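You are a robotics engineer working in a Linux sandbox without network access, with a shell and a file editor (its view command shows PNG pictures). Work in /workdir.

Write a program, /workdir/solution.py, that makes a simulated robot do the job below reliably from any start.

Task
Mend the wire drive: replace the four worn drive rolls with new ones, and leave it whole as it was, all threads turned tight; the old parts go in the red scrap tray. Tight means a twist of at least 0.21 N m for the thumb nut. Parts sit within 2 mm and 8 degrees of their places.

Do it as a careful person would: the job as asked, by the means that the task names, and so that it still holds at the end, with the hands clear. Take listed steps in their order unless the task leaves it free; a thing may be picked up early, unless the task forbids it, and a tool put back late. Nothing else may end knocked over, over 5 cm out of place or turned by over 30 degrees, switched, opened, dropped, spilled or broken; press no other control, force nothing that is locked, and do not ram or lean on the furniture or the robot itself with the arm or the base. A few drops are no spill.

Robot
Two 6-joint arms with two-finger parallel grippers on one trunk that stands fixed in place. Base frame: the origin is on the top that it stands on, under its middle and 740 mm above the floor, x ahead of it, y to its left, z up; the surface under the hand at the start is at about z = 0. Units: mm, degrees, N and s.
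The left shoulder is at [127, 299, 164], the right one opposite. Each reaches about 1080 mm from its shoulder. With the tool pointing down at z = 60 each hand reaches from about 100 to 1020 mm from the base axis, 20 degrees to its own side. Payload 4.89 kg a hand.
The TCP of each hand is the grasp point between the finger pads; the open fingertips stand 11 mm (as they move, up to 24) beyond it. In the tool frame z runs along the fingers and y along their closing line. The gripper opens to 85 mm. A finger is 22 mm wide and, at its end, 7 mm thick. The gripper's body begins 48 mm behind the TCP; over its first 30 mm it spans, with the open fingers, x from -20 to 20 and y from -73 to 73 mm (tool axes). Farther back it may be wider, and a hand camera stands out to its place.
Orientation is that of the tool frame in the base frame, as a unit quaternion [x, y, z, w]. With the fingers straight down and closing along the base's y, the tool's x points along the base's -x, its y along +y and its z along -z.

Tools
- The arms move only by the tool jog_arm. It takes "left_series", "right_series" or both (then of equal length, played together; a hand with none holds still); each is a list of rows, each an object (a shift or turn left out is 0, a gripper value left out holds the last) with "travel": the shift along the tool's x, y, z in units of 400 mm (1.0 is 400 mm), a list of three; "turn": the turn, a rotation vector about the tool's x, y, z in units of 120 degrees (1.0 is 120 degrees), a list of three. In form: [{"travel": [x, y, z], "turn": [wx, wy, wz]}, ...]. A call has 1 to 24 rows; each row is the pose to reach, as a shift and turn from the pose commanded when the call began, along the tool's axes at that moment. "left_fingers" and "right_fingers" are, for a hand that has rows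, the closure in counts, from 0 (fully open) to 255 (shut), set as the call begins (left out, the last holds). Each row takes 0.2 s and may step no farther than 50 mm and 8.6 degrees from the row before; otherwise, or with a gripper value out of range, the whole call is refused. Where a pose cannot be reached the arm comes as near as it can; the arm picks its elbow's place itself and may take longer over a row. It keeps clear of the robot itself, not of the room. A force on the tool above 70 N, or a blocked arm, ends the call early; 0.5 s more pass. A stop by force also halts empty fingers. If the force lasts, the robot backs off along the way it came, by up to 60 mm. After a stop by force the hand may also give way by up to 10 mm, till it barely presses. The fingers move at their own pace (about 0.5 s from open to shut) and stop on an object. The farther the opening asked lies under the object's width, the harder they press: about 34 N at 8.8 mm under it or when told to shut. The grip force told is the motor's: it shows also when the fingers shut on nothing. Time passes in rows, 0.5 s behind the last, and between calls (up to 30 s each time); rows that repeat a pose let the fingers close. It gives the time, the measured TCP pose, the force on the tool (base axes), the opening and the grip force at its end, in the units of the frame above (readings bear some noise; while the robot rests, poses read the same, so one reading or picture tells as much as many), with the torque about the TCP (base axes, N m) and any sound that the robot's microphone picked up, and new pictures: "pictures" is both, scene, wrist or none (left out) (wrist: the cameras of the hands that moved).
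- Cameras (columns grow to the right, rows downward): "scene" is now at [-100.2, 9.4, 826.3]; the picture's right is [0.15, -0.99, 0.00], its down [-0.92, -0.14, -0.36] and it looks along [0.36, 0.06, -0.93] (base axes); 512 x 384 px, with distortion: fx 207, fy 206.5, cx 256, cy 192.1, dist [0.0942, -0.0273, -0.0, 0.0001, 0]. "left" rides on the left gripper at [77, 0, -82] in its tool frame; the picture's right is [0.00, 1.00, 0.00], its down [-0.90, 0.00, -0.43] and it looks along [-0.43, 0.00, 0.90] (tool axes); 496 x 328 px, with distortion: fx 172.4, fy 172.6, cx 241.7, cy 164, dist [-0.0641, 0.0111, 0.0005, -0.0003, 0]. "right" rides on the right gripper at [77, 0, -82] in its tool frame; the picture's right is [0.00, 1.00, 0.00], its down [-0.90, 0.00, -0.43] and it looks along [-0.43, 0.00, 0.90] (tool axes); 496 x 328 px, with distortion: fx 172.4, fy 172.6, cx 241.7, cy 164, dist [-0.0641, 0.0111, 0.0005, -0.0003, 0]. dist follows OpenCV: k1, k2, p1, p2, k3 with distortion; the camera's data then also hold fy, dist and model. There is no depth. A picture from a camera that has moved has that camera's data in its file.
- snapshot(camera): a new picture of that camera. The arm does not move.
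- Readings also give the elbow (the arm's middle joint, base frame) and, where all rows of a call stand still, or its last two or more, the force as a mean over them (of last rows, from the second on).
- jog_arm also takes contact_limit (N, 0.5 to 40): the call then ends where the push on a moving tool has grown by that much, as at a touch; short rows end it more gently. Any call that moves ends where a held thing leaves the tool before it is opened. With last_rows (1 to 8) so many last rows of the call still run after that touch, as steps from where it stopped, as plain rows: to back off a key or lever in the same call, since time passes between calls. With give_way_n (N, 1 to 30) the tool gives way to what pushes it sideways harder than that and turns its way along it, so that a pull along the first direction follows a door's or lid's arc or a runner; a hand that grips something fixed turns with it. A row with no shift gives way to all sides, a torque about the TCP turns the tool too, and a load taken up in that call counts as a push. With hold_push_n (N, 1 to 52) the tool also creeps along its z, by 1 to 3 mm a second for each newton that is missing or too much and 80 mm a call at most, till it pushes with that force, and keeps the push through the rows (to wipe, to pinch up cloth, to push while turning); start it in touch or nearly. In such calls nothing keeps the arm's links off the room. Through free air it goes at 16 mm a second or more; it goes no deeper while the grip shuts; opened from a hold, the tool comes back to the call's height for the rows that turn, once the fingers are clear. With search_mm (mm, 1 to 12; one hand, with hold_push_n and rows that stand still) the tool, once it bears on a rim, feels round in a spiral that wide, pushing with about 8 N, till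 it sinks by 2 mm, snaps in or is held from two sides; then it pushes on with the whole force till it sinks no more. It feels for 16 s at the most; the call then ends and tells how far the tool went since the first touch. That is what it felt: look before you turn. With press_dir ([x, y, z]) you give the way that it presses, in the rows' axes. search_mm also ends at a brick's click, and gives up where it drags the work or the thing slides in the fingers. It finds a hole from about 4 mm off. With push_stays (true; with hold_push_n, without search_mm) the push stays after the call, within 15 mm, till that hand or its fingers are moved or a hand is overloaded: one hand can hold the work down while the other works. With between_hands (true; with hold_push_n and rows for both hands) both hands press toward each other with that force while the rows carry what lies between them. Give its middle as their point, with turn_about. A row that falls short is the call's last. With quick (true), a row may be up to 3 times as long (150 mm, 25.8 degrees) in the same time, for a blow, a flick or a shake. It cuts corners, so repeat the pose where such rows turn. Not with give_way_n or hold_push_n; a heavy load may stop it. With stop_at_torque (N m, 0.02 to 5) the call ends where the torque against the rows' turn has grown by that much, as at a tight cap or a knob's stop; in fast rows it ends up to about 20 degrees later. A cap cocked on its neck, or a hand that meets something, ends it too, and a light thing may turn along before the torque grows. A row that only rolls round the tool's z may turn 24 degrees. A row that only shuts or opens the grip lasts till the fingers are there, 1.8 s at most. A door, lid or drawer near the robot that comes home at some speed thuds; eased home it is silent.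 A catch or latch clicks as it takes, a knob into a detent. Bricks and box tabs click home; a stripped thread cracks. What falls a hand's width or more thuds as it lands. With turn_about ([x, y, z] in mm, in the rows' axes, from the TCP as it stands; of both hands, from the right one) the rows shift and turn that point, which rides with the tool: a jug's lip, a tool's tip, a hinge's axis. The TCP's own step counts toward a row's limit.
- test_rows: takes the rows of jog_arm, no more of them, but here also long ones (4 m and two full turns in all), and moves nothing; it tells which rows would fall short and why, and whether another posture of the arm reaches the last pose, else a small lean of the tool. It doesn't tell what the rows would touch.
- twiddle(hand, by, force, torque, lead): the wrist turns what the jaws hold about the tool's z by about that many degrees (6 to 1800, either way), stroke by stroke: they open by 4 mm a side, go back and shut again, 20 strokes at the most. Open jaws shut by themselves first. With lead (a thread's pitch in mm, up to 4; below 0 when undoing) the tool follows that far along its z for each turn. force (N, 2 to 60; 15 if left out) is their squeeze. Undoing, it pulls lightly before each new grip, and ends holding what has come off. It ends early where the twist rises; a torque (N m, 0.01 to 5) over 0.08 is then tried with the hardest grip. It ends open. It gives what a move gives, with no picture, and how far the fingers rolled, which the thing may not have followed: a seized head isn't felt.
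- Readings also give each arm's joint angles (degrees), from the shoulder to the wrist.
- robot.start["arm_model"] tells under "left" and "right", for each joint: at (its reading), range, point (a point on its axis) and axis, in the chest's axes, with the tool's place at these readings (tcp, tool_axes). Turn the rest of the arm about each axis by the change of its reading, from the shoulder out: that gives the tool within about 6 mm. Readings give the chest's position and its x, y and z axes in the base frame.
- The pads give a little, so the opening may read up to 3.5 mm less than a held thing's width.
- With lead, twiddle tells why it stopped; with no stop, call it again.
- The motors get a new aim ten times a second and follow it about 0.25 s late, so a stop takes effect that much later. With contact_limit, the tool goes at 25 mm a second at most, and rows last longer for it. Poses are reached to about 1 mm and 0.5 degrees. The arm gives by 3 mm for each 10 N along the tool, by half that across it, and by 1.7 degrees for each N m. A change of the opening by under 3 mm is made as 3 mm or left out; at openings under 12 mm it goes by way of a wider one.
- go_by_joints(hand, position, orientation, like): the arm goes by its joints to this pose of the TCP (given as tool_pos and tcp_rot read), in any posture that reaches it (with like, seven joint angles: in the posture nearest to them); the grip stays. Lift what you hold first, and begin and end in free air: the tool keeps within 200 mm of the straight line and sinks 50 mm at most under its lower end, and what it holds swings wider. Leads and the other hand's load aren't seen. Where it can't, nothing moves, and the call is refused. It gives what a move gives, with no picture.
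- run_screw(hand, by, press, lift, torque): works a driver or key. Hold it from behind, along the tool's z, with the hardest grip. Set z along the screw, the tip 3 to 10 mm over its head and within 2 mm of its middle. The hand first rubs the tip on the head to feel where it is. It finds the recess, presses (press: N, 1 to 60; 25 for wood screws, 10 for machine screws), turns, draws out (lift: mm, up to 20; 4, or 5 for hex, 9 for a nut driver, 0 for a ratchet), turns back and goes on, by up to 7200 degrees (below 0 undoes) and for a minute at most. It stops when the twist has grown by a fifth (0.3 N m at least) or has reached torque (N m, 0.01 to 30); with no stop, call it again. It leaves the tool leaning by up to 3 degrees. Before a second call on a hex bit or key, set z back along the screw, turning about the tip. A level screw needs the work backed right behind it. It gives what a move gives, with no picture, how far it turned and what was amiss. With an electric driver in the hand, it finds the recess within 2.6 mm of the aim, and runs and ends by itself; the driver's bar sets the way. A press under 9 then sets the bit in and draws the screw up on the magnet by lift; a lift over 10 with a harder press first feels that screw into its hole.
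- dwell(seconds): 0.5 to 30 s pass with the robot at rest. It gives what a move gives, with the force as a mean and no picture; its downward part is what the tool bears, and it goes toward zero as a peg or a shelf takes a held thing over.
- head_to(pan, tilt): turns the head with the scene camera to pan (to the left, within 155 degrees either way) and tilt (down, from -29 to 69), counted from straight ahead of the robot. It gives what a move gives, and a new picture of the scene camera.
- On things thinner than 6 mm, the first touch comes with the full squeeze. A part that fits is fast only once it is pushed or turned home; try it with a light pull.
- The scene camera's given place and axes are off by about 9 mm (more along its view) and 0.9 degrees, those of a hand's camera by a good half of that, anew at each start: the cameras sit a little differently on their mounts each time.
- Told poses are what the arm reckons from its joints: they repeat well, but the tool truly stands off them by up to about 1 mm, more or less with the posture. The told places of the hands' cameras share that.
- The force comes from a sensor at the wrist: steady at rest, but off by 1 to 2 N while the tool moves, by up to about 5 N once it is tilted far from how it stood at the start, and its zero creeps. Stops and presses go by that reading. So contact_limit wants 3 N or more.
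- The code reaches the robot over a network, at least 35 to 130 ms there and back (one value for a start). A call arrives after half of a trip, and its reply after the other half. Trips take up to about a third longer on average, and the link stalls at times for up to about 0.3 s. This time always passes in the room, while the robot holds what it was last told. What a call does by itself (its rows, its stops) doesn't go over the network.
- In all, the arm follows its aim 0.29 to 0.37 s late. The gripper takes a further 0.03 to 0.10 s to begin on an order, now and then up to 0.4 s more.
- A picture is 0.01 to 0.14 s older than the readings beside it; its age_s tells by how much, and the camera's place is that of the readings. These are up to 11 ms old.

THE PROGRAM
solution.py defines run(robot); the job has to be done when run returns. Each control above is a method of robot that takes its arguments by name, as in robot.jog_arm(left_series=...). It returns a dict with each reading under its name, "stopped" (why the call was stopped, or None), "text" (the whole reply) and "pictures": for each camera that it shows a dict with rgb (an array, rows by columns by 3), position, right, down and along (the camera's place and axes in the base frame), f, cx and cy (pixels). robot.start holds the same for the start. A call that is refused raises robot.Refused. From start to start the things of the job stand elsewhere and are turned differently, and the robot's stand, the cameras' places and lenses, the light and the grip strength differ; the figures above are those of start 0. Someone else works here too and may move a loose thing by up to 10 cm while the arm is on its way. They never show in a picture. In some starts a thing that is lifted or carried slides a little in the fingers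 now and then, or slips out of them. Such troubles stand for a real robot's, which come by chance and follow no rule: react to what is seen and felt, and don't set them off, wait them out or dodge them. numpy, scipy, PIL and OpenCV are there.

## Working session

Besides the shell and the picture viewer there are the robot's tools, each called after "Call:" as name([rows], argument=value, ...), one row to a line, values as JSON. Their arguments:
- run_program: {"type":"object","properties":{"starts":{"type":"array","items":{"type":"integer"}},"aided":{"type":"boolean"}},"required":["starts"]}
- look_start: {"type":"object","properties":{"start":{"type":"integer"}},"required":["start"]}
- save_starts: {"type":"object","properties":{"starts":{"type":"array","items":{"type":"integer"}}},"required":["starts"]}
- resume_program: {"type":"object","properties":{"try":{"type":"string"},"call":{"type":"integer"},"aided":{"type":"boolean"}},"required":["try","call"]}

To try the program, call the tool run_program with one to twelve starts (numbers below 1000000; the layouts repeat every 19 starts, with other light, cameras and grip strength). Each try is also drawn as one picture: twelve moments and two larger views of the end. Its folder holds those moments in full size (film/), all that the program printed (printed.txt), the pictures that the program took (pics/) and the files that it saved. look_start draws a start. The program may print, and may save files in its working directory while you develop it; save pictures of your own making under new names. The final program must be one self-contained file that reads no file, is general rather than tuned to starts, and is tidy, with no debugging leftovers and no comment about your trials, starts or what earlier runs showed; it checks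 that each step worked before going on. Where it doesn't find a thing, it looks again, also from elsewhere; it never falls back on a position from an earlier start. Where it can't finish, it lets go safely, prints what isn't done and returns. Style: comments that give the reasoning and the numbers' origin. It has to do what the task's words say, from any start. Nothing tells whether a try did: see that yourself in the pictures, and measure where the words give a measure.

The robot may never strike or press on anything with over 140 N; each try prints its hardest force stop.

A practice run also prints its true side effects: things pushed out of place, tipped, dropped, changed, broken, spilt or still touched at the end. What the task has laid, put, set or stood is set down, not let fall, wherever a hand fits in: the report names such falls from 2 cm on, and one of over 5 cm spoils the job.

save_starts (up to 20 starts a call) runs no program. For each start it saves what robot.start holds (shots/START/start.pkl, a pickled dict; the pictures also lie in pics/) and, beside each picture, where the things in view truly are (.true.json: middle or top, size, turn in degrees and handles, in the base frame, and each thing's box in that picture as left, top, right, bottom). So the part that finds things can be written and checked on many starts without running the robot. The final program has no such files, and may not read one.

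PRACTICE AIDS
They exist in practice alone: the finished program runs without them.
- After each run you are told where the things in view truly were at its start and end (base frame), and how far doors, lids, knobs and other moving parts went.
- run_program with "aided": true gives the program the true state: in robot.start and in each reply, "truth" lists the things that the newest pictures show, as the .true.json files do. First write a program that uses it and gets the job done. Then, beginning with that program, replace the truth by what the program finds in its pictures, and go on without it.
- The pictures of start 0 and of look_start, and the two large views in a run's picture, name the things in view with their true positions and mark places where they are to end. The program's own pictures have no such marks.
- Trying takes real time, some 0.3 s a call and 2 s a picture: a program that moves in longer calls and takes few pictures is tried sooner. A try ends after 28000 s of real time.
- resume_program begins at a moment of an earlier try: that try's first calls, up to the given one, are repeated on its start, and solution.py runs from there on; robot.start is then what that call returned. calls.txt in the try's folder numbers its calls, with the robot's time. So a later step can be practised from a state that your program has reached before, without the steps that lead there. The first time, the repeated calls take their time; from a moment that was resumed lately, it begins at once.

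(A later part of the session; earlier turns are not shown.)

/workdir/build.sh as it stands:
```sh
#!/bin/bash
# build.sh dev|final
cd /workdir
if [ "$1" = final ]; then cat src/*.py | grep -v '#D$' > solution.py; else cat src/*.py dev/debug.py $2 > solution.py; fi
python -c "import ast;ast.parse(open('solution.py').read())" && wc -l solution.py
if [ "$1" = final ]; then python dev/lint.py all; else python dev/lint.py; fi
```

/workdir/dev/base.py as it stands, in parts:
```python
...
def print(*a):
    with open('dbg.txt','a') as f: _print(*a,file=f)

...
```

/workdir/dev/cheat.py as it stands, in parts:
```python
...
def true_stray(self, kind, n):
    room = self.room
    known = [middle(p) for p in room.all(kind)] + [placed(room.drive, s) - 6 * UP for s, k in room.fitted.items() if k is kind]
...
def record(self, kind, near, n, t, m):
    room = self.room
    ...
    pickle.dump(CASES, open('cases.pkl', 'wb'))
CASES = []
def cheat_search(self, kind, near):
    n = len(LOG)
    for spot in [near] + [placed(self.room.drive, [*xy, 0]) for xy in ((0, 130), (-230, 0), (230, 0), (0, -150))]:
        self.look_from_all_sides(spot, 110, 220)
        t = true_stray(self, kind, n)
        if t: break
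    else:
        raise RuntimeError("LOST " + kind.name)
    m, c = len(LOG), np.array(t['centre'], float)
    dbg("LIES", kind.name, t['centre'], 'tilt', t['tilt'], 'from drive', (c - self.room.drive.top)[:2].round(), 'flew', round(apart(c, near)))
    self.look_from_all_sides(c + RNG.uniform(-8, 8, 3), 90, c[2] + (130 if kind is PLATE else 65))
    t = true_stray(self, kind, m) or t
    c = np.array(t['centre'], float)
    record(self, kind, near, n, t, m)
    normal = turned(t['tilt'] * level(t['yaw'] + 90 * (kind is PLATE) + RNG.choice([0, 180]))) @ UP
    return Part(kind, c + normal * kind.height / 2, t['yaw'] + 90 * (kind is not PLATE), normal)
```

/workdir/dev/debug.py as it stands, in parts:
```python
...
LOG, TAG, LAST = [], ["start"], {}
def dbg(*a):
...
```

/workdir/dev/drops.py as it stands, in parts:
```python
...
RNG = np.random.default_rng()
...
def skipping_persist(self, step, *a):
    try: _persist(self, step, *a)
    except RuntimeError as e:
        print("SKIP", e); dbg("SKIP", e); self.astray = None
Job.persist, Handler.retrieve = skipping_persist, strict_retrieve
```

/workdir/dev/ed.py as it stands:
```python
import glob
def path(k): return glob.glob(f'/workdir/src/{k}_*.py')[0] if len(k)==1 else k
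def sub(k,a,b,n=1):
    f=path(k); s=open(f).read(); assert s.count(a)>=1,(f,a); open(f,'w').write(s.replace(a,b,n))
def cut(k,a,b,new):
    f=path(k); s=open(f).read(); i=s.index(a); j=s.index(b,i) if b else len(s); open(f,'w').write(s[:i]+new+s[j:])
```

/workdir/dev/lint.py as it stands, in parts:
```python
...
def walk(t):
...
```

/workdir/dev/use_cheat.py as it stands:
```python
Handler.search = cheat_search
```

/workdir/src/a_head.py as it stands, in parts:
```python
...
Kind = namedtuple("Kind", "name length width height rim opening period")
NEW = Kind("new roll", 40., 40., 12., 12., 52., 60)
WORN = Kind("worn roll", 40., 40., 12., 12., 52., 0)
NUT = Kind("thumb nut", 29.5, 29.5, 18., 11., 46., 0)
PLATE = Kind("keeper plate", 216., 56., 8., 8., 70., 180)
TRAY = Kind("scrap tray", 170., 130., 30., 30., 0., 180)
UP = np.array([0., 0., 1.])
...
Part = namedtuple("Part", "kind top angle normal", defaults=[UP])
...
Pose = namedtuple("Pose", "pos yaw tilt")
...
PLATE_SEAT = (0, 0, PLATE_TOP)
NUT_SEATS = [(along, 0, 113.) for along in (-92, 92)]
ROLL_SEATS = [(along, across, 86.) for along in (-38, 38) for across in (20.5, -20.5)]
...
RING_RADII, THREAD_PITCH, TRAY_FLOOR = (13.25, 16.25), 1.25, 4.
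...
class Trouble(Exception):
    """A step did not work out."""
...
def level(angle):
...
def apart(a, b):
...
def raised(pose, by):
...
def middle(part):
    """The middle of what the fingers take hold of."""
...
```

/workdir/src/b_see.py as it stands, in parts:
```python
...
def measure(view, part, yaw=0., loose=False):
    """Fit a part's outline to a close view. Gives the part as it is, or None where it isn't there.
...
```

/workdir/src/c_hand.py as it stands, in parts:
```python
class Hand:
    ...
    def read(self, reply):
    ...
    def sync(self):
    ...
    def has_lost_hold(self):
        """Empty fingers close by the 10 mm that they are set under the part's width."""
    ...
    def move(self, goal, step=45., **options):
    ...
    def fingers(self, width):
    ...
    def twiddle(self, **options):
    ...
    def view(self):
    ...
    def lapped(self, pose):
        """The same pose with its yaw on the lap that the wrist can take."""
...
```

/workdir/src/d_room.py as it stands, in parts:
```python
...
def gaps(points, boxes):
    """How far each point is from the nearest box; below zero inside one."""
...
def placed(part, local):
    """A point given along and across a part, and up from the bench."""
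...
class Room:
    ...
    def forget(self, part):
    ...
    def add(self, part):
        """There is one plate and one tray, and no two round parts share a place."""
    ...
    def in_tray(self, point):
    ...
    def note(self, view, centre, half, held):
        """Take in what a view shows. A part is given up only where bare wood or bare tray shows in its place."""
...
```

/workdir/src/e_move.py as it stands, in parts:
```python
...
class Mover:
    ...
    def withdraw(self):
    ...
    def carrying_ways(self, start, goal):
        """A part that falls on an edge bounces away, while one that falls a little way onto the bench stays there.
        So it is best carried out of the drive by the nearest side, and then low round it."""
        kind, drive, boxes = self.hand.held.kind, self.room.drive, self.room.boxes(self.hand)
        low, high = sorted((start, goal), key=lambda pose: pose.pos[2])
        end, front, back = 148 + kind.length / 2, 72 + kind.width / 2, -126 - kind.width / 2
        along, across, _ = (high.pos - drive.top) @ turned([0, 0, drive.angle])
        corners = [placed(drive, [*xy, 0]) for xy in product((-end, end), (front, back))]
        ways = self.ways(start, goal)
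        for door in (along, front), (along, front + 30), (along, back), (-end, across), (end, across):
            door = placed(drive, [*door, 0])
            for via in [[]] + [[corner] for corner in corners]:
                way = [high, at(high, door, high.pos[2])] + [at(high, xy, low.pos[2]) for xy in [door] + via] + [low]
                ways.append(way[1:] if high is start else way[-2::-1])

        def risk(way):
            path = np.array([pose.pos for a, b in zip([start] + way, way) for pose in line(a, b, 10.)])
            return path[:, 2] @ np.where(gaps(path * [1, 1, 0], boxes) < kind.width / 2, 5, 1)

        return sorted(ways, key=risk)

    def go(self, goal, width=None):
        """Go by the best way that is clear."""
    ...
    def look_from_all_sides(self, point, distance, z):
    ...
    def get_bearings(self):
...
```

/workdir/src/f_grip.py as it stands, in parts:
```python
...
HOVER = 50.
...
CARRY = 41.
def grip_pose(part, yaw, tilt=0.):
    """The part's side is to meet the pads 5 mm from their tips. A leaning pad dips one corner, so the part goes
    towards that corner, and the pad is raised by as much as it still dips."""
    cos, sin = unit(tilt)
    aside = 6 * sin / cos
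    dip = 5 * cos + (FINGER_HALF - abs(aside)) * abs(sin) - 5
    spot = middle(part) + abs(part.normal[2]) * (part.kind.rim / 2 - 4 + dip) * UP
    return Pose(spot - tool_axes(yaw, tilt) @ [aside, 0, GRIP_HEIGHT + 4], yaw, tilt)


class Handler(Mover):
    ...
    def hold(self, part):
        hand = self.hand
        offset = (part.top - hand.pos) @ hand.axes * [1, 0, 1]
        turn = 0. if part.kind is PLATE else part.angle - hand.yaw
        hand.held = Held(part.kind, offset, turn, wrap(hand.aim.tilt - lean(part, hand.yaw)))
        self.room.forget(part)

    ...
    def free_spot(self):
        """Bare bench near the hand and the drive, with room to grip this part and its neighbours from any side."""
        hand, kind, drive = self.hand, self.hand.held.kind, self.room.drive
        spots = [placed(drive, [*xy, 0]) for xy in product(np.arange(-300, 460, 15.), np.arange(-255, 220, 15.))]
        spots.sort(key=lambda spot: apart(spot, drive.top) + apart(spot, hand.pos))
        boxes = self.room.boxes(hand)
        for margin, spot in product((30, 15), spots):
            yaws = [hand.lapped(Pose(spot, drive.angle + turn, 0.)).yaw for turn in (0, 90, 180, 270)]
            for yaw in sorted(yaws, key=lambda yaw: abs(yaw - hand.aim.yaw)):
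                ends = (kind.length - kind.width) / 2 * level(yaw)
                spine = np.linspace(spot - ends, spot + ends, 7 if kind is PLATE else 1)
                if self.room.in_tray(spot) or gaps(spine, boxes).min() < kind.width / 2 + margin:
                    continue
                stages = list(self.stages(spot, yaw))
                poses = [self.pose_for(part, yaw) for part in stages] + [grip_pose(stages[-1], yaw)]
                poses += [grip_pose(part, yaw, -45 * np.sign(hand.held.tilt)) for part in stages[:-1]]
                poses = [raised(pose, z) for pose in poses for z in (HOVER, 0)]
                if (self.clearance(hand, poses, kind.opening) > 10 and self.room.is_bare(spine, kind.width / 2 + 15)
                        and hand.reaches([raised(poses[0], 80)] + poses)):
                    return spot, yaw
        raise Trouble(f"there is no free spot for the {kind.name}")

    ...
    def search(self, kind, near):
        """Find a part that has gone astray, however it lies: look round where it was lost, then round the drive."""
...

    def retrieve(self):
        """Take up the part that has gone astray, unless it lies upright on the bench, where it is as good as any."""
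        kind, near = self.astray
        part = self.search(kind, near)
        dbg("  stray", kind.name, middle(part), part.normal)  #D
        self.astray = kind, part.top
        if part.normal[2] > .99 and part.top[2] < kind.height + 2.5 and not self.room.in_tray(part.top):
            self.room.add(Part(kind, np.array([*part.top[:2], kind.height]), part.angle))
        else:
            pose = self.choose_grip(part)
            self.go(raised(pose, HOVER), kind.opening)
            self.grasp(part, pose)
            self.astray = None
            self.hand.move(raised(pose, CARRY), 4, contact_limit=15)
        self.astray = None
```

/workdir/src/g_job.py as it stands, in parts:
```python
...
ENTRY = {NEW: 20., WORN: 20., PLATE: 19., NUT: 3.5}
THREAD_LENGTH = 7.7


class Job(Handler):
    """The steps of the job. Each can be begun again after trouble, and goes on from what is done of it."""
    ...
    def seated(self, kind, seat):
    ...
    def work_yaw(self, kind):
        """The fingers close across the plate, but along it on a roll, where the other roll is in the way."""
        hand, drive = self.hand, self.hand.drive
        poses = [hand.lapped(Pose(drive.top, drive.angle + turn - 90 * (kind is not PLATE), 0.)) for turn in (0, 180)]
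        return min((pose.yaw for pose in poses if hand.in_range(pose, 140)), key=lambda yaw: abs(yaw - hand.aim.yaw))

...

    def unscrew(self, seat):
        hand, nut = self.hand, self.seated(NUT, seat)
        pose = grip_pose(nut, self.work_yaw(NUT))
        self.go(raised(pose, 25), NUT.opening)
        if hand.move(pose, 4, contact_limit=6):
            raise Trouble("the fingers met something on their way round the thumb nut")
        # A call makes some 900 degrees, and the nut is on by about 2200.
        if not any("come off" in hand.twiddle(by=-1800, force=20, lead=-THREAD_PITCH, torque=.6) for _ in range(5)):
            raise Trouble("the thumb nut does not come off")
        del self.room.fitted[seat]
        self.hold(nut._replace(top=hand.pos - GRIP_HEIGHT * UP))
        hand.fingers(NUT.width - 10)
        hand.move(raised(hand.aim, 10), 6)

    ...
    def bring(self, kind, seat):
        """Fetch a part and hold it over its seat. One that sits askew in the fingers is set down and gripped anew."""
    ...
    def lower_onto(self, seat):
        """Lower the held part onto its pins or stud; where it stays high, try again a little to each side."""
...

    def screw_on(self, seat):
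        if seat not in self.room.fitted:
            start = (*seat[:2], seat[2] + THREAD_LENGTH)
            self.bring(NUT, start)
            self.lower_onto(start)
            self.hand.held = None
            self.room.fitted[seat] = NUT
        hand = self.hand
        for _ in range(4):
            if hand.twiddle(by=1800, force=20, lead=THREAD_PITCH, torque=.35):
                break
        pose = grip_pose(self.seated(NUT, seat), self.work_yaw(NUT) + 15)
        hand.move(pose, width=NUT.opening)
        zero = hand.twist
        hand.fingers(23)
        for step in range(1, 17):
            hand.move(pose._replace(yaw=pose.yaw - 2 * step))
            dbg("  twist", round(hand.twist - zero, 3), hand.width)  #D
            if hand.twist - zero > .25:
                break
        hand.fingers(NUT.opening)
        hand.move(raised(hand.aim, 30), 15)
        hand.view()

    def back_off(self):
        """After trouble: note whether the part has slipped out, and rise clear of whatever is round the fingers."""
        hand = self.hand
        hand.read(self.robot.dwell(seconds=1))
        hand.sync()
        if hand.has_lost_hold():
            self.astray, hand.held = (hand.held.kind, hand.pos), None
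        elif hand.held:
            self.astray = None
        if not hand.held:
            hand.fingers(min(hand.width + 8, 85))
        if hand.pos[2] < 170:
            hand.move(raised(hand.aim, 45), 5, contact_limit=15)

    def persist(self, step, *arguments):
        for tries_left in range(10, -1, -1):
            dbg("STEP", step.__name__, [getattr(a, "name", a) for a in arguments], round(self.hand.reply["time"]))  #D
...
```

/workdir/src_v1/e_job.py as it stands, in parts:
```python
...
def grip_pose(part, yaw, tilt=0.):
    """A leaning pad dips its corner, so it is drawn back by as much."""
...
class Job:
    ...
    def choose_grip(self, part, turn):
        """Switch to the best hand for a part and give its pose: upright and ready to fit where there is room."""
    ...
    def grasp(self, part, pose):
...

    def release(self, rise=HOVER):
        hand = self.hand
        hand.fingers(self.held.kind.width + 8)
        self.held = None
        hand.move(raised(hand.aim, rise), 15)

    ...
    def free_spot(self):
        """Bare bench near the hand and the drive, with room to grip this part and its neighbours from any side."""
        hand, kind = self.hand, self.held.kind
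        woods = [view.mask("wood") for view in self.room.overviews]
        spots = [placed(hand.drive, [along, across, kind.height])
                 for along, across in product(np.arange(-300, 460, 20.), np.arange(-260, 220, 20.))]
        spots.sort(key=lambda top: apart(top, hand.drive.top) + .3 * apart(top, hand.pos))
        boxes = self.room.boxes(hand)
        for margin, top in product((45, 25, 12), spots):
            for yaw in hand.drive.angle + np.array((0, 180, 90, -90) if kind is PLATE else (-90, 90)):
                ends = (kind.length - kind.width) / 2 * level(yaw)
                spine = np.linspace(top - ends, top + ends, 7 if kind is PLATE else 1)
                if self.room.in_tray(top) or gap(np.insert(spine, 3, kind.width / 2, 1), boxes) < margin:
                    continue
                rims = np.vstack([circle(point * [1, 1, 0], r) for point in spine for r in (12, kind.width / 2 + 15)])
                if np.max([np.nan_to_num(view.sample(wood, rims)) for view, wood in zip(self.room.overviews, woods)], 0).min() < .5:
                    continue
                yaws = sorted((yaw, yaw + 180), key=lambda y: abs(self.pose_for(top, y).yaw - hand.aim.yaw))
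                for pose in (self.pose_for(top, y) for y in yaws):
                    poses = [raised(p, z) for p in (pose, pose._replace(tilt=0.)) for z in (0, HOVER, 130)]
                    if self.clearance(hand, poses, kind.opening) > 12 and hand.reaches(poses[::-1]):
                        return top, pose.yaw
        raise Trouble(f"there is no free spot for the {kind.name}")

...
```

```bash
cd /workdir && cat > /tmp/e.py <<'E'
import sys; sys.path.insert(0,'dev')
from ed import *
sub('e','''        for door in (along, front), (along, front + 30), (along, back), (-end, across), (end, across):
            door = placed(drive, [*door, 0])
''','''        for out, side in product((0, 25), range(4)):
            door = [(along, front + out), (along, back - out), (-end - out, across), (end + out, across)][side]
            door = placed(drive, [*door, 0])
''')
sub('e','''np.where(gaps(path * [1, 1, 0], boxes) < kind.width / 2, 5, 1)''','''np.interp(gaps(path * [1, 1, 0], boxes) - kind.width / 2, [0, 40], [5, 1])''')
sub('f','''    spot = middle(part) + abs(part.normal[2]) * (part.kind.rim / 2 - 4 + dip) * UP
''','''    # Where the part slopes from one finger to the other, both have to get down to its lower side.
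    slope = abs(part.normal @ level(yaw + 90)) * part.kind.width / 2
    spot = middle(part) + abs(part.normal[2]) * (part.kind.rim / 2 - 4 + dip - slope) * UP
''')
sub('f','''        self.astray = None

    def lose''','''        self.astray = None
        self.plate_angle = None

    def lose''')
sub('f','''        turn = 0. if part.kind is PLATE else part.angle - hand.yaw
''','''        # The plate looks the same from both ends, so only its last known bearing tells which way round it is.
        turn = 180. * round((self.plate_angle - hand.yaw) / 180) if part.kind is PLATE else part.angle - hand.yaw
''')
sub('f','''    def release(self, rise=HOVER):
        hand, kind = self.hand, self.hand.held.kind
        hand.held = None
        hand.fingers(kind.width + 8)
''','''    def end_hold(self):
        held, self.hand.held = self.hand.held, None
        if held.kind is PLATE:
            self.plate_angle = self.hand.yaw + held.turn
        return held.kind

    def release(self, rise=HOVER):
        hand = self.hand
        hand.fingers(self.end_hold().width + 8)
''')
sub('f','''        for margin, spot in product((30, 15), spots):''','''        for (margin, lane), spot in product(((45, 90), (30, 30), (15, 15)), spots):''')
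sub('f','''                if self.room.in_tray(spot) or gaps(spine, boxes).min() < kind.width / 2 + margin:
                    continue
''','''                spare = min(gaps(spine, boxes).min() - margin, gaps(spine, self.room.fixed["drive"]).min() - lane)
                if spare < kind.width / 2 or self.room.in_tray(spot):
                    continue
''')
sub('f','''"""Bare bench near the hand and the drive, with room to grip this part and its neighbours from any side."""''',
'''"""Bare bench near the hand and the drive, with room to grip this part and its neighbours from any side.
        If possible it leaves a lane round the drive, for the parts that are still to be carried."""''')
cut('f','    def retrieve(self):',None,'''    def retrieve(self):
        """Take up the part that has gone astray."""
        kind, near = self.astray
        part = self.search(kind, near)
        dbg("  stray", kind.name, middle(part), part.normal)  #D
        self.astray = kind, part.top
        pose = self.choose_grip(part)
        self.go(raised(pose, HOVER), kind.opening)
        self.grasp(part, pose)
        self.astray = None
        self.hand.move(raised(pose, CARRY), 4, contact_limit=15)
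''')
sub('a','Kind("keeper plate", 216., 56., 8., 8., 70., 180)','Kind("keeper plate", 216., 56., 8., 8., 70., 180)')
sub('g','''        poses = [hand.lapped(Pose(drive.top, drive.angle + turn - 90 * (kind is not PLATE), 0.)) for turn in (0, 180)]
''','''        if kind is PLATE and hand.held:
            return hand.lapped(Pose(drive.top, drive.angle - hand.held.turn, 0.)).yaw
        poses = [hand.lapped(Pose(drive.top, drive.angle + turn - 90 * (kind is not PLATE), 0.)) for turn in (0, 180)]
''')
cut('g','    def screw_on(self, seat):',None,'''    def screw_on(self, seat):
        """Run a nut down till it is tight. One that ends too high has gone on cocked, and is taken off again."""
        if seat not in self.room.fitted:
            start = (*seat[:2], seat[2] + THREAD_LENGTH)
            self.bring(NUT, start)
            self.lower_onto(start)
            self.room.fitted[seat] = self.end_hold()
        hand, nut = self.hand, self.seated(NUT, seat)
        if hand.width > NUT.width + 5:
            self.reach_round(nut)
        for _ in range(4):
            if hand.twiddle(by=1800, force=20, lead=THREAD_PITCH, torque=.35):
                break
        twist = self.try_twist(nut)
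        hand.move(raised(hand.aim, 30), 15)
        # The camera looks from the side, so each millimetre too high shows as 0.7 mm off the stud.
        seen = measure(hand.view(), nut)
        dbg("  nut", round(twist, 3), seen and seen.top - nut.top)  #D
        if not seen:
            del self.room.fitted[seat]
            raise self.lose(NUT, nut.top, "is not on its stud")
        if apart(seen.top, nut.top) > 1.8:
            self.unscrew(seat)
            raise Trouble("the thumb nut does not go down to the plate")
        if twist < TIGHT:
            raise Trouble("the thumb nut is not tight")

    def try_twist(self, nut):
        """Turn the nut on in small steps, and give the twist that it bears, as read with the wrist at rest."""
        hand = self.hand
        pose = grip_pose(nut, self.work_yaw(NUT) + 15)
        hand.move(pose, width=NUT.opening)
        zero = hand.twist
        # Under the full squeeze the reading jitters; three quarters of it are enough for this twist.
        hand.fingers(NUT.width - 6.5)
        for turn in range(2, 42, 2):
            hand.move(pose._replace(yaw=pose.yaw - turn))
            twist = hand.twist - zero
            dbg("  twist", round(twist, 3), hand.width)  #D
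            if twist > TIGHT:
                break
        hand.fingers(NUT.opening)
        return twist

    def back_off(self):
        """After trouble: note whether the part has slipped out, and rise clear of whatever is round the fingers."""
        hand = self.hand
        hand.read(self.robot.dwell(seconds=1))
        hand.sync()
        if hand.has_lost_hold():
            self.astray = self.end_hold(), hand.pos
        elif hand.held:
            self.astray = None
        if not hand.held:
            hand.fingers(min(hand.width + 8, 85))
        if hand.pos[2] < 170:
            hand.move(raised(hand.aim, 45), 5, contact_limit=15)

    def persist(self, step, *arguments):
        for tries_left in range(10, -1, -1):
            dbg("STEP", step.__name__, [getattr(a, "name", a) for a in arguments], round(self.hand.reply["time"]))  #D
            TAG[0] = step.__name__  #D
            try:
                if self.astray:
                    self.retrieve()
                return step(*arguments)
            except (Trouble, self.robot.Refused) as trouble:
                dbg("TROUBLE", trouble, self.hand.pos, round(self.hand.reply["time"], 1))  #D
                if not tries_left:
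                    raise
                self.back_off()

    def mend(self):
        self.get_bearings()
        self.plate_angle = self.room.drive.angle
        for seat in NUT_SEATS + [PLATE_SEAT]:
            self.persist(self.remove, seat)
        self.persist(self.read_shafts)
        self.persist(self.check_tray)
        for seat in ROLL_SEATS:
            self.persist(self.scrap, seat)
        for seat in ROLL_SEATS:
            self.persist(self.fit, NEW, seat)
        self.persist(self.fit, PLATE, PLATE_SEAT)
        for seat in NUT_SEATS:
            self.persist(self.screw_on, seat)
        self.persist(self.check_tray)
        self.persist(self.scrap, ROLL_SEATS[-1])
        self.withdraw()


def run(robot):
    job = Job(robot)
    try:
        job.mend()
        print("done")
    except Trouble as trouble:
        print("Not finished:", trouble)
''')
sub('g','''    def unscrew(self, seat):
        hand, nut = self.hand, self.seated(NUT, seat)
        pose = grip_pose(nut, self.work_yaw(NUT))
        self.go(raised(pose, 25), NUT.opening)
        if hand.move(pose, 4, contact_limit=6):
            raise Trouble("the fingers met something on their way round the thumb nut")
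''','''    def reach_round(self, nut):
        pose = grip_pose(nut, self.work_yaw(NUT))
        self.go(raised(pose, 25), NUT.opening)
        if self.hand.move(pose, 4, contact_limit=6):
            raise Trouble("the fingers met something on their way round the thumb nut")

    def unscrew(self, seat):
        hand, nut = self.hand, self.seated(NUT, seat)
        self.reach_round(nut)
''')
sub('dev/cheat.py','''    return Part(kind, c + normal''','''    if kind in (WORN, PLATE) and normal[2] < 0: normal = -normal
    return Part(kind, c + normal''')
sub('dev/cheat.py','CASES = []','CASES = []\nRNG = np.random.default_rng()')
E
python /tmp/e.py && ./build.sh dev "dev/cheat.py dev/use_cheat.py"; grep -n "angle" src/e_move.py | head -20
```

```text
1460 solution.py
undefined suspects search
undefined fit_stray search
undefined TIGHT screw_on
undefined TIGHT try_twist
47:        along, across, _ = (high.pos - drive.top) @ turned([0, 0, drive.angle])
105:        dbg("  parts", [(p.kind.name[0], *p.top[:2].round().astype(int).tolist(), round(p.angle)) for p in self.room.parts])  #D
132:            seen = find_rectangle(scene, PLATE, [350, 0, PLATE_TOP], 500)
153:        self.go(self.over(drive.top, 300, drive.angle - 90))
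155:        drive = find_rectangle(views[0], PLATE, drive.top, 250) or drive
157:            self.go(self.over(placed(drive, [along, 0, 0]), z, drive.angle - 90 + turn))
```

```bash
cd /workdir && cat > /tmp/e.py <<'E'
import sys; sys.path.insert(0,'dev')
from ed import *
sub('g','THREAD_LENGTH = 7.7\n','THREAD_LENGTH = 7.7\n# The 0.21 N m asked for, and a margin for the sensor.\nTIGHT = .25\n')
sub('f','''        self.astray = kind, part.top
        pose = self.choose_grip(part)
''','''        self.astray = kind, part.top
        self.room.add(part)
        self.room.forget(part)
        pose = self.choose_grip(part)
''')
sub('dev/cheat.py','''    self.look_from_all_sides(c + RNG.uniform(-8, 8, 3), 90, c[2] + (130 if kind is PLATE else 65))
    t = true_stray(self, kind, m) or t
    c = np.array(t['centre'], float)
    record(self, kind, near, n, t, m)
''','''    views = self.look_from_all_sides(c + RNG.uniform(-8, 8, 3), 90, c[2] + (130 if kind is PLATE else 65))
    t = true_stray(self, kind, m) or t
    c = np.array(t['centre'], float)
    record(self, kind, near, n, t, m)
    for view in views: self.room.note(view, c, 120, None)
''')
E
python /tmp/e.py && ./build.sh dev "dev/cheat.py dev/use_cheat.py"
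```

```text
1465 solution.py
undefined suspects search
undefined fit_stray search
```

Call:
run_program(starts=[0,1,2,5,6,8,10,11,13,14,15,16], aided=true)

```text
start 0: the program ran to its end; ended at 1279 s after 489 calls; force stops 0; side effects: none; picture: runs/017_start0/film.png
truly, at the start (base frame, mm): new drive roll middle [197.0, 342.0, 6.0], turned -4.0 degrees; new drive roll middle [107.0, 124.0, 6.0], turned -97.0 degrees; new drive roll middle [297.0, 377.0, 6.0], turned -66.0 degrees; new drive roll middle [141.0, 250.0, 6.0], turned -27.0 degrees; keeper plate middle [250.0, 120.0, 91.0], turned -90.0 degrees; thumb nut middle [250.0, 212.0, 104.0], turned -90.0 degrees; thumb nut middle [250.0, 28.0, 104.0], turned -90.0 degrees; worn drive roll middle [229.0, 158.0, 80.0], turned -90.0 degrees; worn drive roll middle [229.0, 82.0, 80.0], turned -90.0 degrees; worn drive roll middle [270.0, 158.0, 80.0], turned -90.0 degrees; worn drive roll middle [270.0, 82.0, 80.0], turned -90.0 degrees; red scrap tray top [183.0, -111.0, 4.0], turned -93.0 degrees; leaflet middle [516.0, 205.0, 133.0], turned -95.0 degrees; red scrap tray middle [183.0, -111.0, 15.0], turned -93.0 degrees
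truly, at the end (base frame, mm): new drive roll middle [230.0, 158.0, 80.0], turned 151.0 degrees; new drive roll middle [230.0, 82.0, 80.0], turned -91.0 degrees; new drive roll middle [270.0, 158.0, 80.0], turned -89.0 degrees; new drive roll middle [271.0, 82.0, 80.0], turned -30.0 degrees; keeper plate middle [250.0, 120.0, 91.0], turned -90.0 degrees; thumb nut middle [250.0, 212.0, 104.0], turned -137.0 degrees; thumb nut middle [250.0, 28.0, 104.0], turned -32.0 degrees; worn drive roll middle [212.0, -142.0, 10.0], turned -5.0 degrees; worn drive roll middle [148.0, -136.0, 10.0], turned -5.0 degrees; worn drive roll middle [217.0, -87.0, 10.0], turned -5.0 degrees; worn drive roll middle [153.0, -81.0, 10.0], turned -5.0 degrees; red scrap tray top [183.0, -111.0, 4.0], turned -93.0 degrees; stop pin middle [240.0, -274.0, 30.0], turned 90.0 degrees; red scrap tray middle [183.0, -111.0, 15.0], turned -93.0 degrees; corner block middle [327.0, -305.0, 22.0], turned -90.0 degrees
done

start 1: the program ran to its end; ended at 619 s after 218 calls; force stops 0; side effects: wd nut0 is still touched; picture: runs/017_start1/film.png
truly, at the start (base frame, mm): new drive roll middle [275.0, 242.0, 6.0], turned 112.0 degrees; new drive roll middle [108.0, 80.0, 6.0], turned 176.0 degrees; new drive roll middle [197.0, 337.0, 6.0], turned 61.0 degrees; new drive roll middle [370.0, 340.0, 6.0], turned 108.0 degrees; keeper plate middle [250.0, 70.0, 91.0], turned -90.0 degrees; thumb nut middle [250.0, 162.0, 104.0], turned -90.0 degrees; thumb nut middle [250.0, -22.0, 104.0], turned -90.0 degrees; worn drive roll middle [229.0, 108.0, 80.0], turned -90.0 degrees; worn drive roll middle [229.0, 32.0, 80.0], turned -90.0 degrees; worn drive roll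 middle [270.0, 108.0, 80.0], turned -90.0 degrees; worn drive roll middle [270.0, 32.0, 80.0], turned -90.0 degrees; red scrap tray top [199.0, -157.0, 4.0], turned -56.0 degrees; leaflet middle [553.0, 18.0, 133.0], turned -98.0 degrees; red scrap tray middle [199.0, -157.0, 15.0], turned -56.0 degrees
truly, at the end (base frame, mm): new drive roll middle [275.0, 242.0, 6.0], turned 112.0 degrees; new drive roll middle [108.0, 80.0, 6.0], turned 176.0 degrees; new drive roll middle [197.0, 337.0, 6.0], turned 61.0 degrees; new drive roll middle [370.0, 340.0, 6.0], turned 108.0 degrees; keeper plate middle [250.0, 70.0, 91.0], turned -90.0 degrees; thumb nut middle [130.0, 280.0, 9.0], turned -88.0 degrees; thumb nut middle [84.0, 190.0, 9.0], turned -77.0 degrees; worn drive roll middle [229.0, 108.0, 80.0], turned -90.0 degrees; worn drive roll middle [229.0, 32.0, 80.0], turned -90.0 degrees; worn drive roll middle [270.0, 108.0, 80.0], turned -90.0 degrees; worn drive roll middle [270.0, 32.0, 80.0], turned -90.0 degrees; red scrap tray top [199.0, -157.0, 4.0], turned -56.0 degrees; red scrap tray middle [199.0, -157.0, 15.0], turned -56.0 degrees
Not finished: the right arm fell short

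start 2: the program ran to its end; ended at 1279 s after 481 calls; force stops 0; side effects: none; picture: runs/017_start2/film.png
truly, at the start (base frame, mm): new drive roll middle [198.0, 262.0, 6.0], turned -127.0 degrees; new drive roll middle [450.0, 327.0, 6.0], turned 68.0 degrees; new drive roll middle [287.0, 304.0, 6.0], turned -165.0 degrees; new drive roll middle [179.0, 159.0, 6.0], turned 89.0 degrees; keeper plate middle [300.0, 70.0, 91.0], turned -90.0 degrees; thumb nut middle [300.0, 162.0, 104.0], turned -90.0 degrees; thumb nut middle [300.0, -22.0, 104.0], turned -90.0 degrees; worn drive roll middle [279.0, 108.0, 80.0], turned -90.0 degrees; worn drive roll middle [279.0, 32.0, 80.0], turned -90.0 degrees; worn drive roll middle [320.0, 108.0, 80.0], turned -90.0 degrees; worn drive roll middle [320.0, 32.0, 80.0], turned -90.0 degrees; red scrap tray top [307.0, -184.0, 4.0], turned -109.0 degrees; leaflet middle [563.0, 4.0, 133.0], turned -85.0 degrees; red scrap tray middle [307.0, -184.0, 15.0], turned -109.0 degrees
truly, at the end (base frame, mm): new drive roll middle [320.0, 32.0, 80.0], turned -151.0 degrees; new drive roll middle [320.0, 108.0, 80.0], turned 91.0 degrees; new drive roll middle [279.0, 108.0, 80.0], turned -153.0 degrees; new drive roll middle [279.0, 32.0, 80.0], turned 91.0 degrees; keeper plate middle [300.0, 70.0, 91.0], turned -90.0 degrees; thumb nut middle [300.0, 162.0, 104.0], turned -138.0 degrees; thumb nut middle [300.0, -22.0, 104.0], turned -58.0 degrees; worn drive roll middle [328.0, -222.0, 10.0], turned -20.0 degrees; worn drive roll middle [267.0, -200.0, 10.0], turned -20.0 degrees; worn drive roll middle [347.0, -169.0, 10.0], turned -20.0 degrees; worn drive roll middle [286.0, -147.0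, 10.0], turned -20.0 degrees; red scrap tray top [307.0, -184.0, 4.0], turned -109.0 degrees; leaflet middle [563.0, 4.0, 133.0], turned -85.0 degrees; red scrap tray middle [307.0, -184.0, 15.0], turned -109.0 degrees
done

start 5: the program ran to its end; ended at 1114 s after 474 calls; force stops 0; side effects: wd roll0 is still touched; picture: runs/017_start5/film.png
truly, at the start (base frame, mm): new drive roll middle [215.0, -38.0, 6.0], turned -71.0 degrees; new drive roll middle [403.0, 153.0, 6.0], turned 111.0 degrees; new drive roll middle [156.0, 224.0, 6.0], turned -99.0 degrees; new drive roll middle [178.0, 82.0, 6.0], turned 82.0 degrees; keeper plate middle [300.0, -30.0, 91.0], turned -90.0 degrees; thumb nut middle [300.0, 62.0, 104.0], turned -90.0 degrees; thumb nut middle [300.0, -122.0, 104.0], turned -90.0 degrees; worn drive roll middle [279.0, 8.0, 80.0], turned -90.0 degrees; worn drive roll middle [279.0, -68.0, 80.0], turned -90.0 degrees; worn drive roll middle [320.0, 8.0, 80.0], turned -90.0 degrees; worn drive roll middle [320.0, -68.0, 80.0], turned -90.0 degrees; red scrap tray top [278.0, -289.0, 4.0], turned -98.0 degrees; corner block middle [482.0, -455.0, 22.0], turned -90.0 degrees; leaflet middle [577.0, -139.0, 133.0], turned -93.0 degrees; corner block middle [482.0, -560.0, 22.0], turned -90.0 degrees; corner block middle [377.0, -455.0, 22.0], turned -90.0 degrees
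truly, at the end (base frame, mm): new drive roll middle [217.0, -68.0, 182.0], turned -90.0 degrees; new drive roll middle [403.0, 153.0, 6.0], turned 111.0 degrees; new drive roll middle [156.0, 224.0, 6.0], turned -99.0 degrees; new drive roll middle [178.0, 82.0, 6.0], turned 82.0 degrees; keeper plate middle [331.0, 255.0, 4.0], turned 0.0 degrees; thumb nut middle [135.0, -150.0, 9.0], turned -105.0 degrees; thumb nut middle [135.0, -75.0, 9.0], turned -89.0 degrees; worn drive roll middle [241.0, -311.0, 10.0], turned -10.0 degrees; worn drive roll middle [304.0, -321.0, 10.0], turned -6.0 degrees; worn drive roll middle [251.0, -255.0, 10.0], turned -10.0 degrees; worn drive roll middle [313.0, -267.0, 10.0], turned -10.0 degrees; red scrap tray top [278.0, -289.0, 4.0], turned -98.0 degrees; red scrap tray middle [278.0, -289.0, 15.0], turned -98.0 degrees; leaflet middle [577.0, -139.0, 133.0], turned -93.0 degrees; stop pin middle [290.0, -424.0, 30.0], turned 90.0 degrees; thick washer middle [227.0, -440.0, 4.0], turned 90.0 degrees
Not finished: there is no free spot for the new roll

start 6: the program ran to its end; ended at 1006 s after 497 calls; force stops 0; side effects: none; picture: runs/017_start6/film.png
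truly, at the start (base frame, mm): new drive roll middle [296.0, 447.0, 6.0], turned 170.0 degrees; new drive roll middle [490.0, 385.0, 6.0], turned -150.0 degrees; new drive roll middle [335.0, 303.0, 6.0], turned -90.0 degrees; new drive roll middle [129.0, 166.0, 6.0], turned -122.0 degrees; keeper plate middle [300.0, 120.0, 91.0], turned -90.0 degrees; thumb nut middle [300.0, 212.0, 104.0], turned -90.0 degrees; thumb nut middle [300.0, 28.0, 104.0], turned -90.0 degrees; worn drive roll middle [279.0, 158.0, 80.0], turned -90.0 degrees; worn drive roll middle [279.0, 82.0, 80.0], turned -90.0 degrees; worn drive roll middle [320.0, 158.0, 80.0], turned -90.0 degrees; worn drive roll middle [320.0, 82.0, 80.0], turned -90.0 degrees; red scrap tray top [254.0, -97.0, 4.0], turned -78.0 degrees; leaflet middle [528.0, 110.0, 133.0], turned -87.0 degrees; red scrap tray middle [254.0, -97.0, 15.0], turned -78.0 degrees; stop pin middle [290.0, -274.0, 30.0], turned 90.0 degrees
truly, at the end (base frame, mm): new drive roll middle [279.0, 158.0, 80.0], turned -150.0 degrees; new drive roll middle [490.0, 385.0, 6.0], turned -150.0 degrees; new drive roll middle [321.0, 82.0, 80.0], turned -91.0 degrees; new drive roll middle [280.0, 82.0, 80.0], turned -150.0 degrees; keeper plate middle [195.0, 316.0, 4.0], turned -90.0 degrees; thumb nut middle [136.0, 256.0, 9.0], turned -91.0 degrees; thumb nut middle [135.0, 30.0, 9.0], turned -90.0 degrees; worn drive roll middle [217.0, -74.0, 10.0], turned -179.0 degrees; worn drive roll middle [280.0, -62.0, 10.0], turned -170.0 degrees; worn drive roll middle [226.0, -129.0, 10.0], turned -170.0 degrees; worn drive roll middle [290.0, -117.0, 10.0], turned -170.0 degrees; red scrap tray top [254.0, -97.0, 4.0], turned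 -78.0 degrees; leaflet middle [528.0, 110.0, 133.0], turned -87.0 degrees; red scrap tray middle [254.0, -97.0, 15.0], turned -78.0 degrees
Not finished: there is no clear way

start 8: the program ran to its end; ended at 1312 s after 496 calls; force stops 0; side effects: none; picture: runs/017_start8/film.png
truly, at the start (base frame, mm): new drive roll middle [185.0, 72.0, 6.0], turned 50.0 degrees; new drive roll middle [385.0, 386.0, 6.0], turned -116.0 degrees; new drive roll middle [384.0, 301.0, 6.0], turned -105.0 degrees; new drive roll middle [146.0, 151.0, 6.0], turned -98.0 degrees; keeper plate middle [300.0, 120.0, 91.0], turned -90.0 degrees; thumb nut middle [300.0, 212.0, 104.0], turned -90.0 degrees; thumb nut middle [300.0, 28.0, 104.0], turned -90.0 degrees; worn drive roll middle [279.0, 158.0, 80.0], turned -90.0 degrees; worn drive roll middle [279.0, 82.0, 80.0], turned -90.0 degrees; worn drive roll middle [320.0, 158.0, 80.0], turned -90.0 degrees; worn drive roll middle [320.0, 82.0, 80.0], turned -90.0 degrees; red scrap tray top [302.0, -94.0, 4.0], turned -98.0 degrees; leaflet middle [571.0, 0.0, 133.0], turned -94.0 degrees; red scrap tray middle [302.0, -94.0, 15.0], turned -98.0 degrees; stop pin middle [290.0, -274.0, 30.0], turned 90.0 degrees
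truly, at the end (base frame, mm): new drive roll middle [279.0, 82.0, 80.0], turned 30.0 degrees; new drive roll middle [321.0, 158.0, 80.0], turned -91.0 degrees; new drive roll middle [280.0, 158.0, 80.0], turned -87.0 degrees; new drive roll middle [320.0, 82.0, 80.0], turned -91.0 degrees; keeper plate middle [300.0, 120.0, 91.0], turned -90.0 degrees; thumb nut middle [300.0, 212.0, 104.0], turned -138.0 degrees; thumb nut middle [300.0, 28.0, 104.0], turned -62.0 degrees; worn drive roll middle [328.0, -126.0, 10.0], turned -10.0 degrees; worn drive roll middle [266.0, -115.0, 10.0], turned -10.0 degrees; worn drive roll middle [338.0, -71.0, 10.0], turned -10.0 degrees; worn drive roll middle [275.0, -60.0, 10.0], turned -10.0 degrees; red scrap tray top [302.0, -94.0, 4.0], turned -98.0 degrees; leaflet middle [571.0, 0.0, 133.0], turned -94.0 degrees; red scrap tray middle [302.0, -94.0, 15.0], turned -98.0 degrees; stop pin middle [290.0, -274.0, 30.0], turned 90.0 degrees; corner block middle [377.0, -305.0, 22.0], turned -90.0 degrees
done

start 10: the program ran to its end; ended at 1263 s after 467 calls; force stops 0; side effects: none; picture: runs/017_start10/film.png
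truly, at the start (base frame, mm): new drive roll middle [199.0, 80.0, 6.0], turned -41.0 degrees; new drive roll middle [96.0, 251.0, 6.0], turned -46.0 degrees; new drive roll middle [323.0, 367.0, 6.0], turned 45.0 degrees; new drive roll middle [462.0, 157.0, 6.0], turned -119.0 degrees; keeper plate middle [300.0, 70.0, 91.0], turned -90.0 degrees; thumb nut middle [300.0, 162.0, 104.0], turned -90.0 degrees; thumb nut middle [300.0, -22.0, 104.0], turned -90.0 degrees; worn drive roll middle [279.0, 108.0, 80.0], turned -90.0 degrees; worn drive roll middle [279.0, 32.0, 80.0], turned -90.0 degrees; worn drive roll middle [320.0, 108.0, 80.0], turned -90.0 degrees; worn drive roll middle [320.0, 32.0, 80.0], turned -90.0 degrees; red scrap tray top [282.0, -153.0, 4.0], turned -82.0 degrees; leaflet middle [615.0, 118.0, 133.0], turned -93.0 degrees; corner block middle [482.0, -355.0, 22.0], turned -90.0 degrees; red scrap tray middle [282.0, -153.0, 15.0], turned -82.0 degrees
truly, at the end (base frame, mm): new drive roll middle [279.0, 32.0, 80.0], turned -29.0 degrees; new drive roll middle [280.0, 108.0, 80.0], turned -28.0 degrees; new drive roll middle [321.0, 108.0, 80.0], turned 28.0 degrees; new drive roll middle [320.0, 32.0, 80.0], turned -90.0 degrees; keeper plate middle [300.0, 70.0, 91.0], turned -90.0 degrees; thumb nut middle [300.0, 162.0, 104.0], turned -108.0 degrees; thumb nut middle [300.0, -22.0, 104.0], turned -177.0 degrees; worn drive roll middle [246.0, -129.0, 10.0], turned -170.0 degrees; worn drive roll middle [310.0, -118.0, 10.0], turned -170.0 degrees; worn drive roll middle [257.0, -184.0, 10.0], turned -170.0 degrees; worn drive roll middle [319.0, -173.0, 10.0], turned -170.0 degrees; red scrap tray top [282.0, -153.0, 4.0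], turned -82.0 degrees; red scrap tray middle [282.0, -153.0, 15.0], turned -82.0 degrees; stop pin middle [290.0, -324.0, 30.0], turned 90.0 degrees
done

start 11: the program ran to its end; ended at 1351 s after 507 calls; force stops 0; side effects: none; picture: runs/017_start11/film.png
truly, at the start (base frame, mm): new drive roll middle [165.0, 7.0, 6.0], turned -178.0 degrees; new drive roll middle [148.0, 234.0, 6.0], turned -163.0 degrees; new drive roll middle [280.0, 196.0, 6.0], turned -97.0 degrees; new drive roll middle [374.0, 197.0, 6.0], turned 115.0 degrees; keeper plate middle [300.0, -30.0, 91.0], turned -90.0 degrees; thumb nut middle [300.0, 62.0, 104.0], turned -90.0 degrees; thumb nut middle [300.0, -122.0, 104.0], turned -90.0 degrees; worn drive roll middle [279.0, 8.0, 80.0], turned -90.0 degrees; worn drive roll middle [279.0, -68.0, 80.0], turned -90.0 degrees; worn drive roll middle [320.0, 8.0, 80.0], turned -90.0 degrees; worn drive roll middle [320.0, -68.0, 80.0], turned -90.0 degrees; red scrap tray top [223.0, -244.0, 4.0], turned -72.0 degrees; leaflet middle [590.0, -93.0, 133.0], turned -97.0 degrees; corner block middle [482.0, -455.0, 22.0], turned -90.0 degrees; corner block middle [377.0, -455.0, 22.0], turned -90.0 degrees; stop pin middle [290.0, -424.0, 30.0], turned 90.0 degrees
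truly, at the end (base frame, mm): new drive roll middle [279.0, -68.0, 80.0], turned 91.0 degrees; new drive roll middle [321.0, 8.0, 80.0], turned -90.0 degrees; new drive roll middle [321.0, -68.0, 80.0], turned -150.0 degrees; new drive roll middle [280.0, 8.0, 80.0], turned 89.0 degrees; keeper plate middle [300.0, -30.0, 91.0], turned -90.0 degrees; thumb nut middle [300.0, 62.0, 104.0], turned -112.0 degrees; thumb nut middle [300.0, -122.0, 104.0], turned 136.0 degrees; worn drive roll middle [184.0, -228.0, 10.0], turned -160.0 degrees; worn drive roll middle [244.0, -206.0, 10.0], turned -164.0 degrees; worn drive roll middle [202.0, -280.0, 10.0], turned -160.0 degrees; worn drive roll middle [263.0, -259.0, 10.0], turned -160.0 degrees; red scrap tray top [223.0, -244.0, 4.0], turned -72.0 degrees; leaflet middle [590.0, -93.0, 133.0], turned -97.0 degrees
done

start 13: the program ran to its end; ended at 1380 s after 612 calls; force stops 0; side effects: none; picture: runs/017_start13/film.png
truly, at the start (base frame, mm): new drive roll middle [213.0, 310.0, 6.0], turned -86.0 degrees; new drive roll middle [122.0, 219.0, 6.0], turned -159.0 degrees; new drive roll middle [230.0, 413.0, 6.0], turned -149.0 degrees; new drive roll middle [104.0, 298.0, 6.0], turned 170.0 degrees; keeper plate middle [250.0, 120.0, 91.0], turned -90.0 degrees; thumb nut middle [250.0, 212.0, 104.0], turned -90.0 degrees; thumb nut middle [250.0, 28.0, 104.0], turned -90.0 degrees; worn drive roll middle [229.0, 158.0, 80.0], turned -90.0 degrees; worn drive roll middle [229.0, 82.0, 80.0], turned -90.0 degrees; worn drive roll middle [270.0, 158.0, 80.0], turned -90.0 degrees; worn drive roll middle [270.0, 82.0, 80.0], turned -90.0 degrees; red scrap tray top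 [284.0, -131.0, 4.0], turned -117.0 degrees; leaflet middle [561.0, 245.0, 133.0], turned -94.0 degrees
truly, at the end (base frame, mm): new drive roll middle [271.0, 82.0, 80.0], turned -90.0 degrees; new drive roll middle [230.0, 82.0, 80.0], turned -150.0 degrees; new drive roll middle [270.0, 158.0, 80.0], turned -150.0 degrees; new drive roll middle [229.0, 158.0, 80.0], turned 88.0 degrees; keeper plate middle [250.0, 121.0, 91.0], turned -90.0 degrees; thumb nut middle [250.0, 212.0, 104.0], turned -135.0 degrees; thumb nut middle [250.0, 28.0, 104.0], turned 154.0 degrees; worn drive roll middle [301.0, -171.0, 10.0], turned -25.0 degrees; worn drive roll middle [243.0, -143.0, 10.0], turned -25.0 degrees; worn drive roll middle [325.0, -121.0, 10.0], turned -25.0 degrees; worn drive roll middle [267.0, -93.0, 10.0], turned -25.0 degrees; red scrap tray top [284.0, -131.0, 4.0], turned -117.0 degrees; red scrap tray middle [284.0, -131.0, 15.0], turned -117.0 degrees; stop pin middle [240.0, -274.0, 30.0], turned 90.0 degrees; corner block middle [327.0, -305.0, 22.0], turned -90.0 degrees
done

start 14: the program ran to its end; ended at 1379 s after 538 calls; force stops 0; side effects: none; picture: runs/017_start14/film.png
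truly, at the start (base frame, mm): new drive roll middle [147.0, 232.0, 6.0], turned -168.0 degrees; new drive roll middle [386.0, 301.0, 6.0], turned 144.0 degrees; new drive roll middle [499.0, 265.0, 6.0], turned -46.0 degrees; keeper plate middle [300.0, 70.0, 91.0], turned -90.0 degrees; thumb nut middle [300.0, 162.0, 104.0], turned -90.0 degrees; thumb nut middle [300.0, -22.0, 104.0], turned -90.0 degrees; worn drive roll middle [279.0, 108.0, 80.0], turned -90.0 degrees; worn drive roll middle [279.0, 32.0, 80.0], turned -90.0 degrees; worn drive roll middle [320.0, 108.0, 80.0], turned -90.0 degrees; worn drive roll middle [320.0, 32.0, 80.0], turned -90.0 degrees; red scrap tray top [260.0, -192.0, 4.0], turned -74.0 degrees; leaflet middle [627.0, 3.0, 133.0], turned -88.0 degrees; corner block middle [482.0, -355.0, 22.0], turned -90.0 degrees; corner block middle [377.0, -355.0, 22.0], turned -90.0 degrees; red scrap tray middle [260.0, -192.0, 15.0], turned -74.0 degrees
truly, at the end (base frame, mm): new drive roll middle [280.0, 32.0, 80.0], turned 152.0 degrees; new drive roll middle [279.0, 108.0, 80.0], turned 91.0 degrees; new drive roll middle [321.0, 32.0, 80.0], turned 150.0 degrees; new drive roll middle [320.0, 108.0, 80.0], turned 29.0 degrees; keeper plate middle [300.0, 70.0, 91.0], turned -90.0 degrees; thumb nut middle [300.0, 162.0, 104.0], turned -131.0 degrees; thumb nut middle [300.0, -22.0, 104.0], turned -44.0 degrees; worn drive roll middle [221.0, -173.0, 10.0], turned -165.0 degrees; worn drive roll middle [283.0, -156.0, 10.0], turned -168.0 degrees; worn drive roll middle [235.0, -227.0, 10.0], turned -165.0 degrees; worn drive roll middle [297.0, -210.0, 10.0], turned -165.0 degrees; red scrap tray top [260.0, -192.0, 4.0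], turned -74.0 degrees; leaflet middle [627.0, 3.0, 133.0], turned -88.0 degrees; red scrap tray middle [260.0, -192.0, 15.0], turned -74.0 degrees; stop pin middle [290.0, -324.0, 30.0], turned 90.0 degrees
done

start 15: the program ran to its end; ended at 1313 s after 458 calls; force stops 0; side effects: none; picture: runs/017_start15/film.png
truly, at the start (base frame, mm): new drive roll middle [514.0, 221.0, 6.0], turned -81.0 degrees; new drive roll middle [388.0, 251.0, 6.0], turned 163.0 degrees; new drive roll middle [142.0, -62.0, 6.0], turned -96.0 degrees; new drive roll middle [350.0, 142.0, 6.0], turned 151.0 degrees; keeper plate middle [300.0, -30.0, 91.0], turned -90.0 degrees; thumb nut middle [300.0, 62.0, 104.0], turned -90.0 degrees; thumb nut middle [300.0, -122.0, 104.0], turned -90.0 degrees; worn drive roll middle [279.0, 8.0, 80.0], turned -90.0 degrees; worn drive roll middle [279.0, -68.0, 80.0], turned -90.0 degrees; worn drive roll middle [320.0, 8.0, 80.0], turned -90.0 degrees; worn drive roll middle [320.0, -68.0, 80.0], turned -90.0 degrees; red scrap tray top [329.0, -284.0, 4.0], turned -83.0 degrees; corner block middle [482.0, -455.0, 22.0], turned -90.0 degrees; leaflet middle [603.0, -71.0, 133.0], turned -89.0 degrees; corner block middle [482.0, -560.0, 22.0], turned -90.0 degrees; corner block middle [377.0, -455.0, 22.0], turned -90.0 degrees
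truly, at the end (base frame, mm): new drive roll middle [321.0, 8.0, 80.0], turned -31.0 degrees; new drive roll middle [280.0, 8.0, 80.0], turned 149.0 degrees; new drive roll middle [280.0, -68.0, 80.0], turned -28.0 degrees; new drive roll middle [321.0, -68.0, 80.0], turned -153.0 degrees; keeper plate middle [300.0, -30.0, 91.0], turned -90.0 degrees; thumb nut middle [300.0, 62.0, 104.0], turned -106.0 degrees; thumb nut middle [300.0, -122.0, 104.0], turned -30.0 degrees; worn drive roll middle [294.0, -260.0, 10.0], turned -175.0 degrees; worn drive roll middle [357.0, -255.0, 10.0], turned -175.0 degrees; worn drive roll middle [298.0, -316.0, 10.0], turned -178.0 degrees; worn drive roll middle [363.0, -311.0, 10.0], turned -175.0 degrees; red scrap tray top [329.0, -284.0, 4.0], turned -83.0 degrees; leaflet middle [603.0, -71.0, 133.0], turned -89.0 degrees; red scrap tray middle [329.0, -284.0, 15.0], turned -83.0 degrees
done

start 16: the program ran to its end; ended at 1250 s after 427 calls; force stops 0; side effects: none; picture: runs/017_start16/film.png
truly, at the start (base frame, mm): new drive roll middle [435.0, 352.0, 6.0], turned -33.0 degrees; new drive roll middle [271.0, 245.0, 6.0], turned -165.0 degrees; new drive roll middle [382.0, 210.0, 6.0], turned 175.0 degrees; new drive roll middle [192.0, 241.0, 6.0], turned -36.0 degrees; keeper plate middle [300.0, 20.0, 91.0], turned -90.0 degrees; thumb nut middle [300.0, 112.0, 104.0], turned -90.0 degrees; thumb nut middle [300.0, -72.0, 104.0], turned -90.0 degrees; worn drive roll middle [279.0, 58.0, 80.0], turned -90.0 degrees; worn drive roll middle [279.0, -18.0, 80.0], turned -90.0 degrees; worn drive roll middle [320.0, 58.0, 80.0], turned -90.0 degrees; worn drive roll middle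 [320.0, -18.0, 80.0], turned -90.0 degrees; red scrap tray top [197.0, -208.0, 4.0], turned -65.0 degrees; leaflet middle [604.0, 28.0, 133.0], turned -91.0 degrees; corner block middle [482.0, -405.0, 22.0], turned -90.0 degrees; corner block middle [377.0, -405.0, 22.0], turned -90.0 degrees; corner block middle [482.0, -510.0, 22.0], turned -90.0 degrees
truly, at the end (base frame, mm): new drive roll middle [321.0, 58.0, 80.0], turned -32.0 degrees; new drive roll middle [321.0, -18.0, 80.0], turned -151.0 degrees; new drive roll middle [280.0, -18.0, 80.0], turned 148.0 degrees; new drive roll middle [280.0, 58.0, 80.0], turned -29.0 degrees; keeper plate middle [300.0, 20.0, 91.0], turned -90.0 degrees; thumb nut middle [300.0, 112.0, 104.0], turned -139.0 degrees; thumb nut middle [300.0, -72.0, 104.0], turned -77.0 degrees; worn drive roll middle [156.0, -197.0, 10.0], turned -151.0 degrees; worn drive roll middle [213.0, -168.0, 10.0], turned -155.0 degrees; worn drive roll middle [180.0, -247.0, 10.0], turned -155.0 degrees; worn drive roll middle [238.0, -220.0, 10.0], turned -159.0 degrees; red scrap tray top [197.0, -208.0, 4.0], turned -65.0 degrees; leaflet middle [604.0, 28.0, 133.0], turned -91.0 degrees
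done
```

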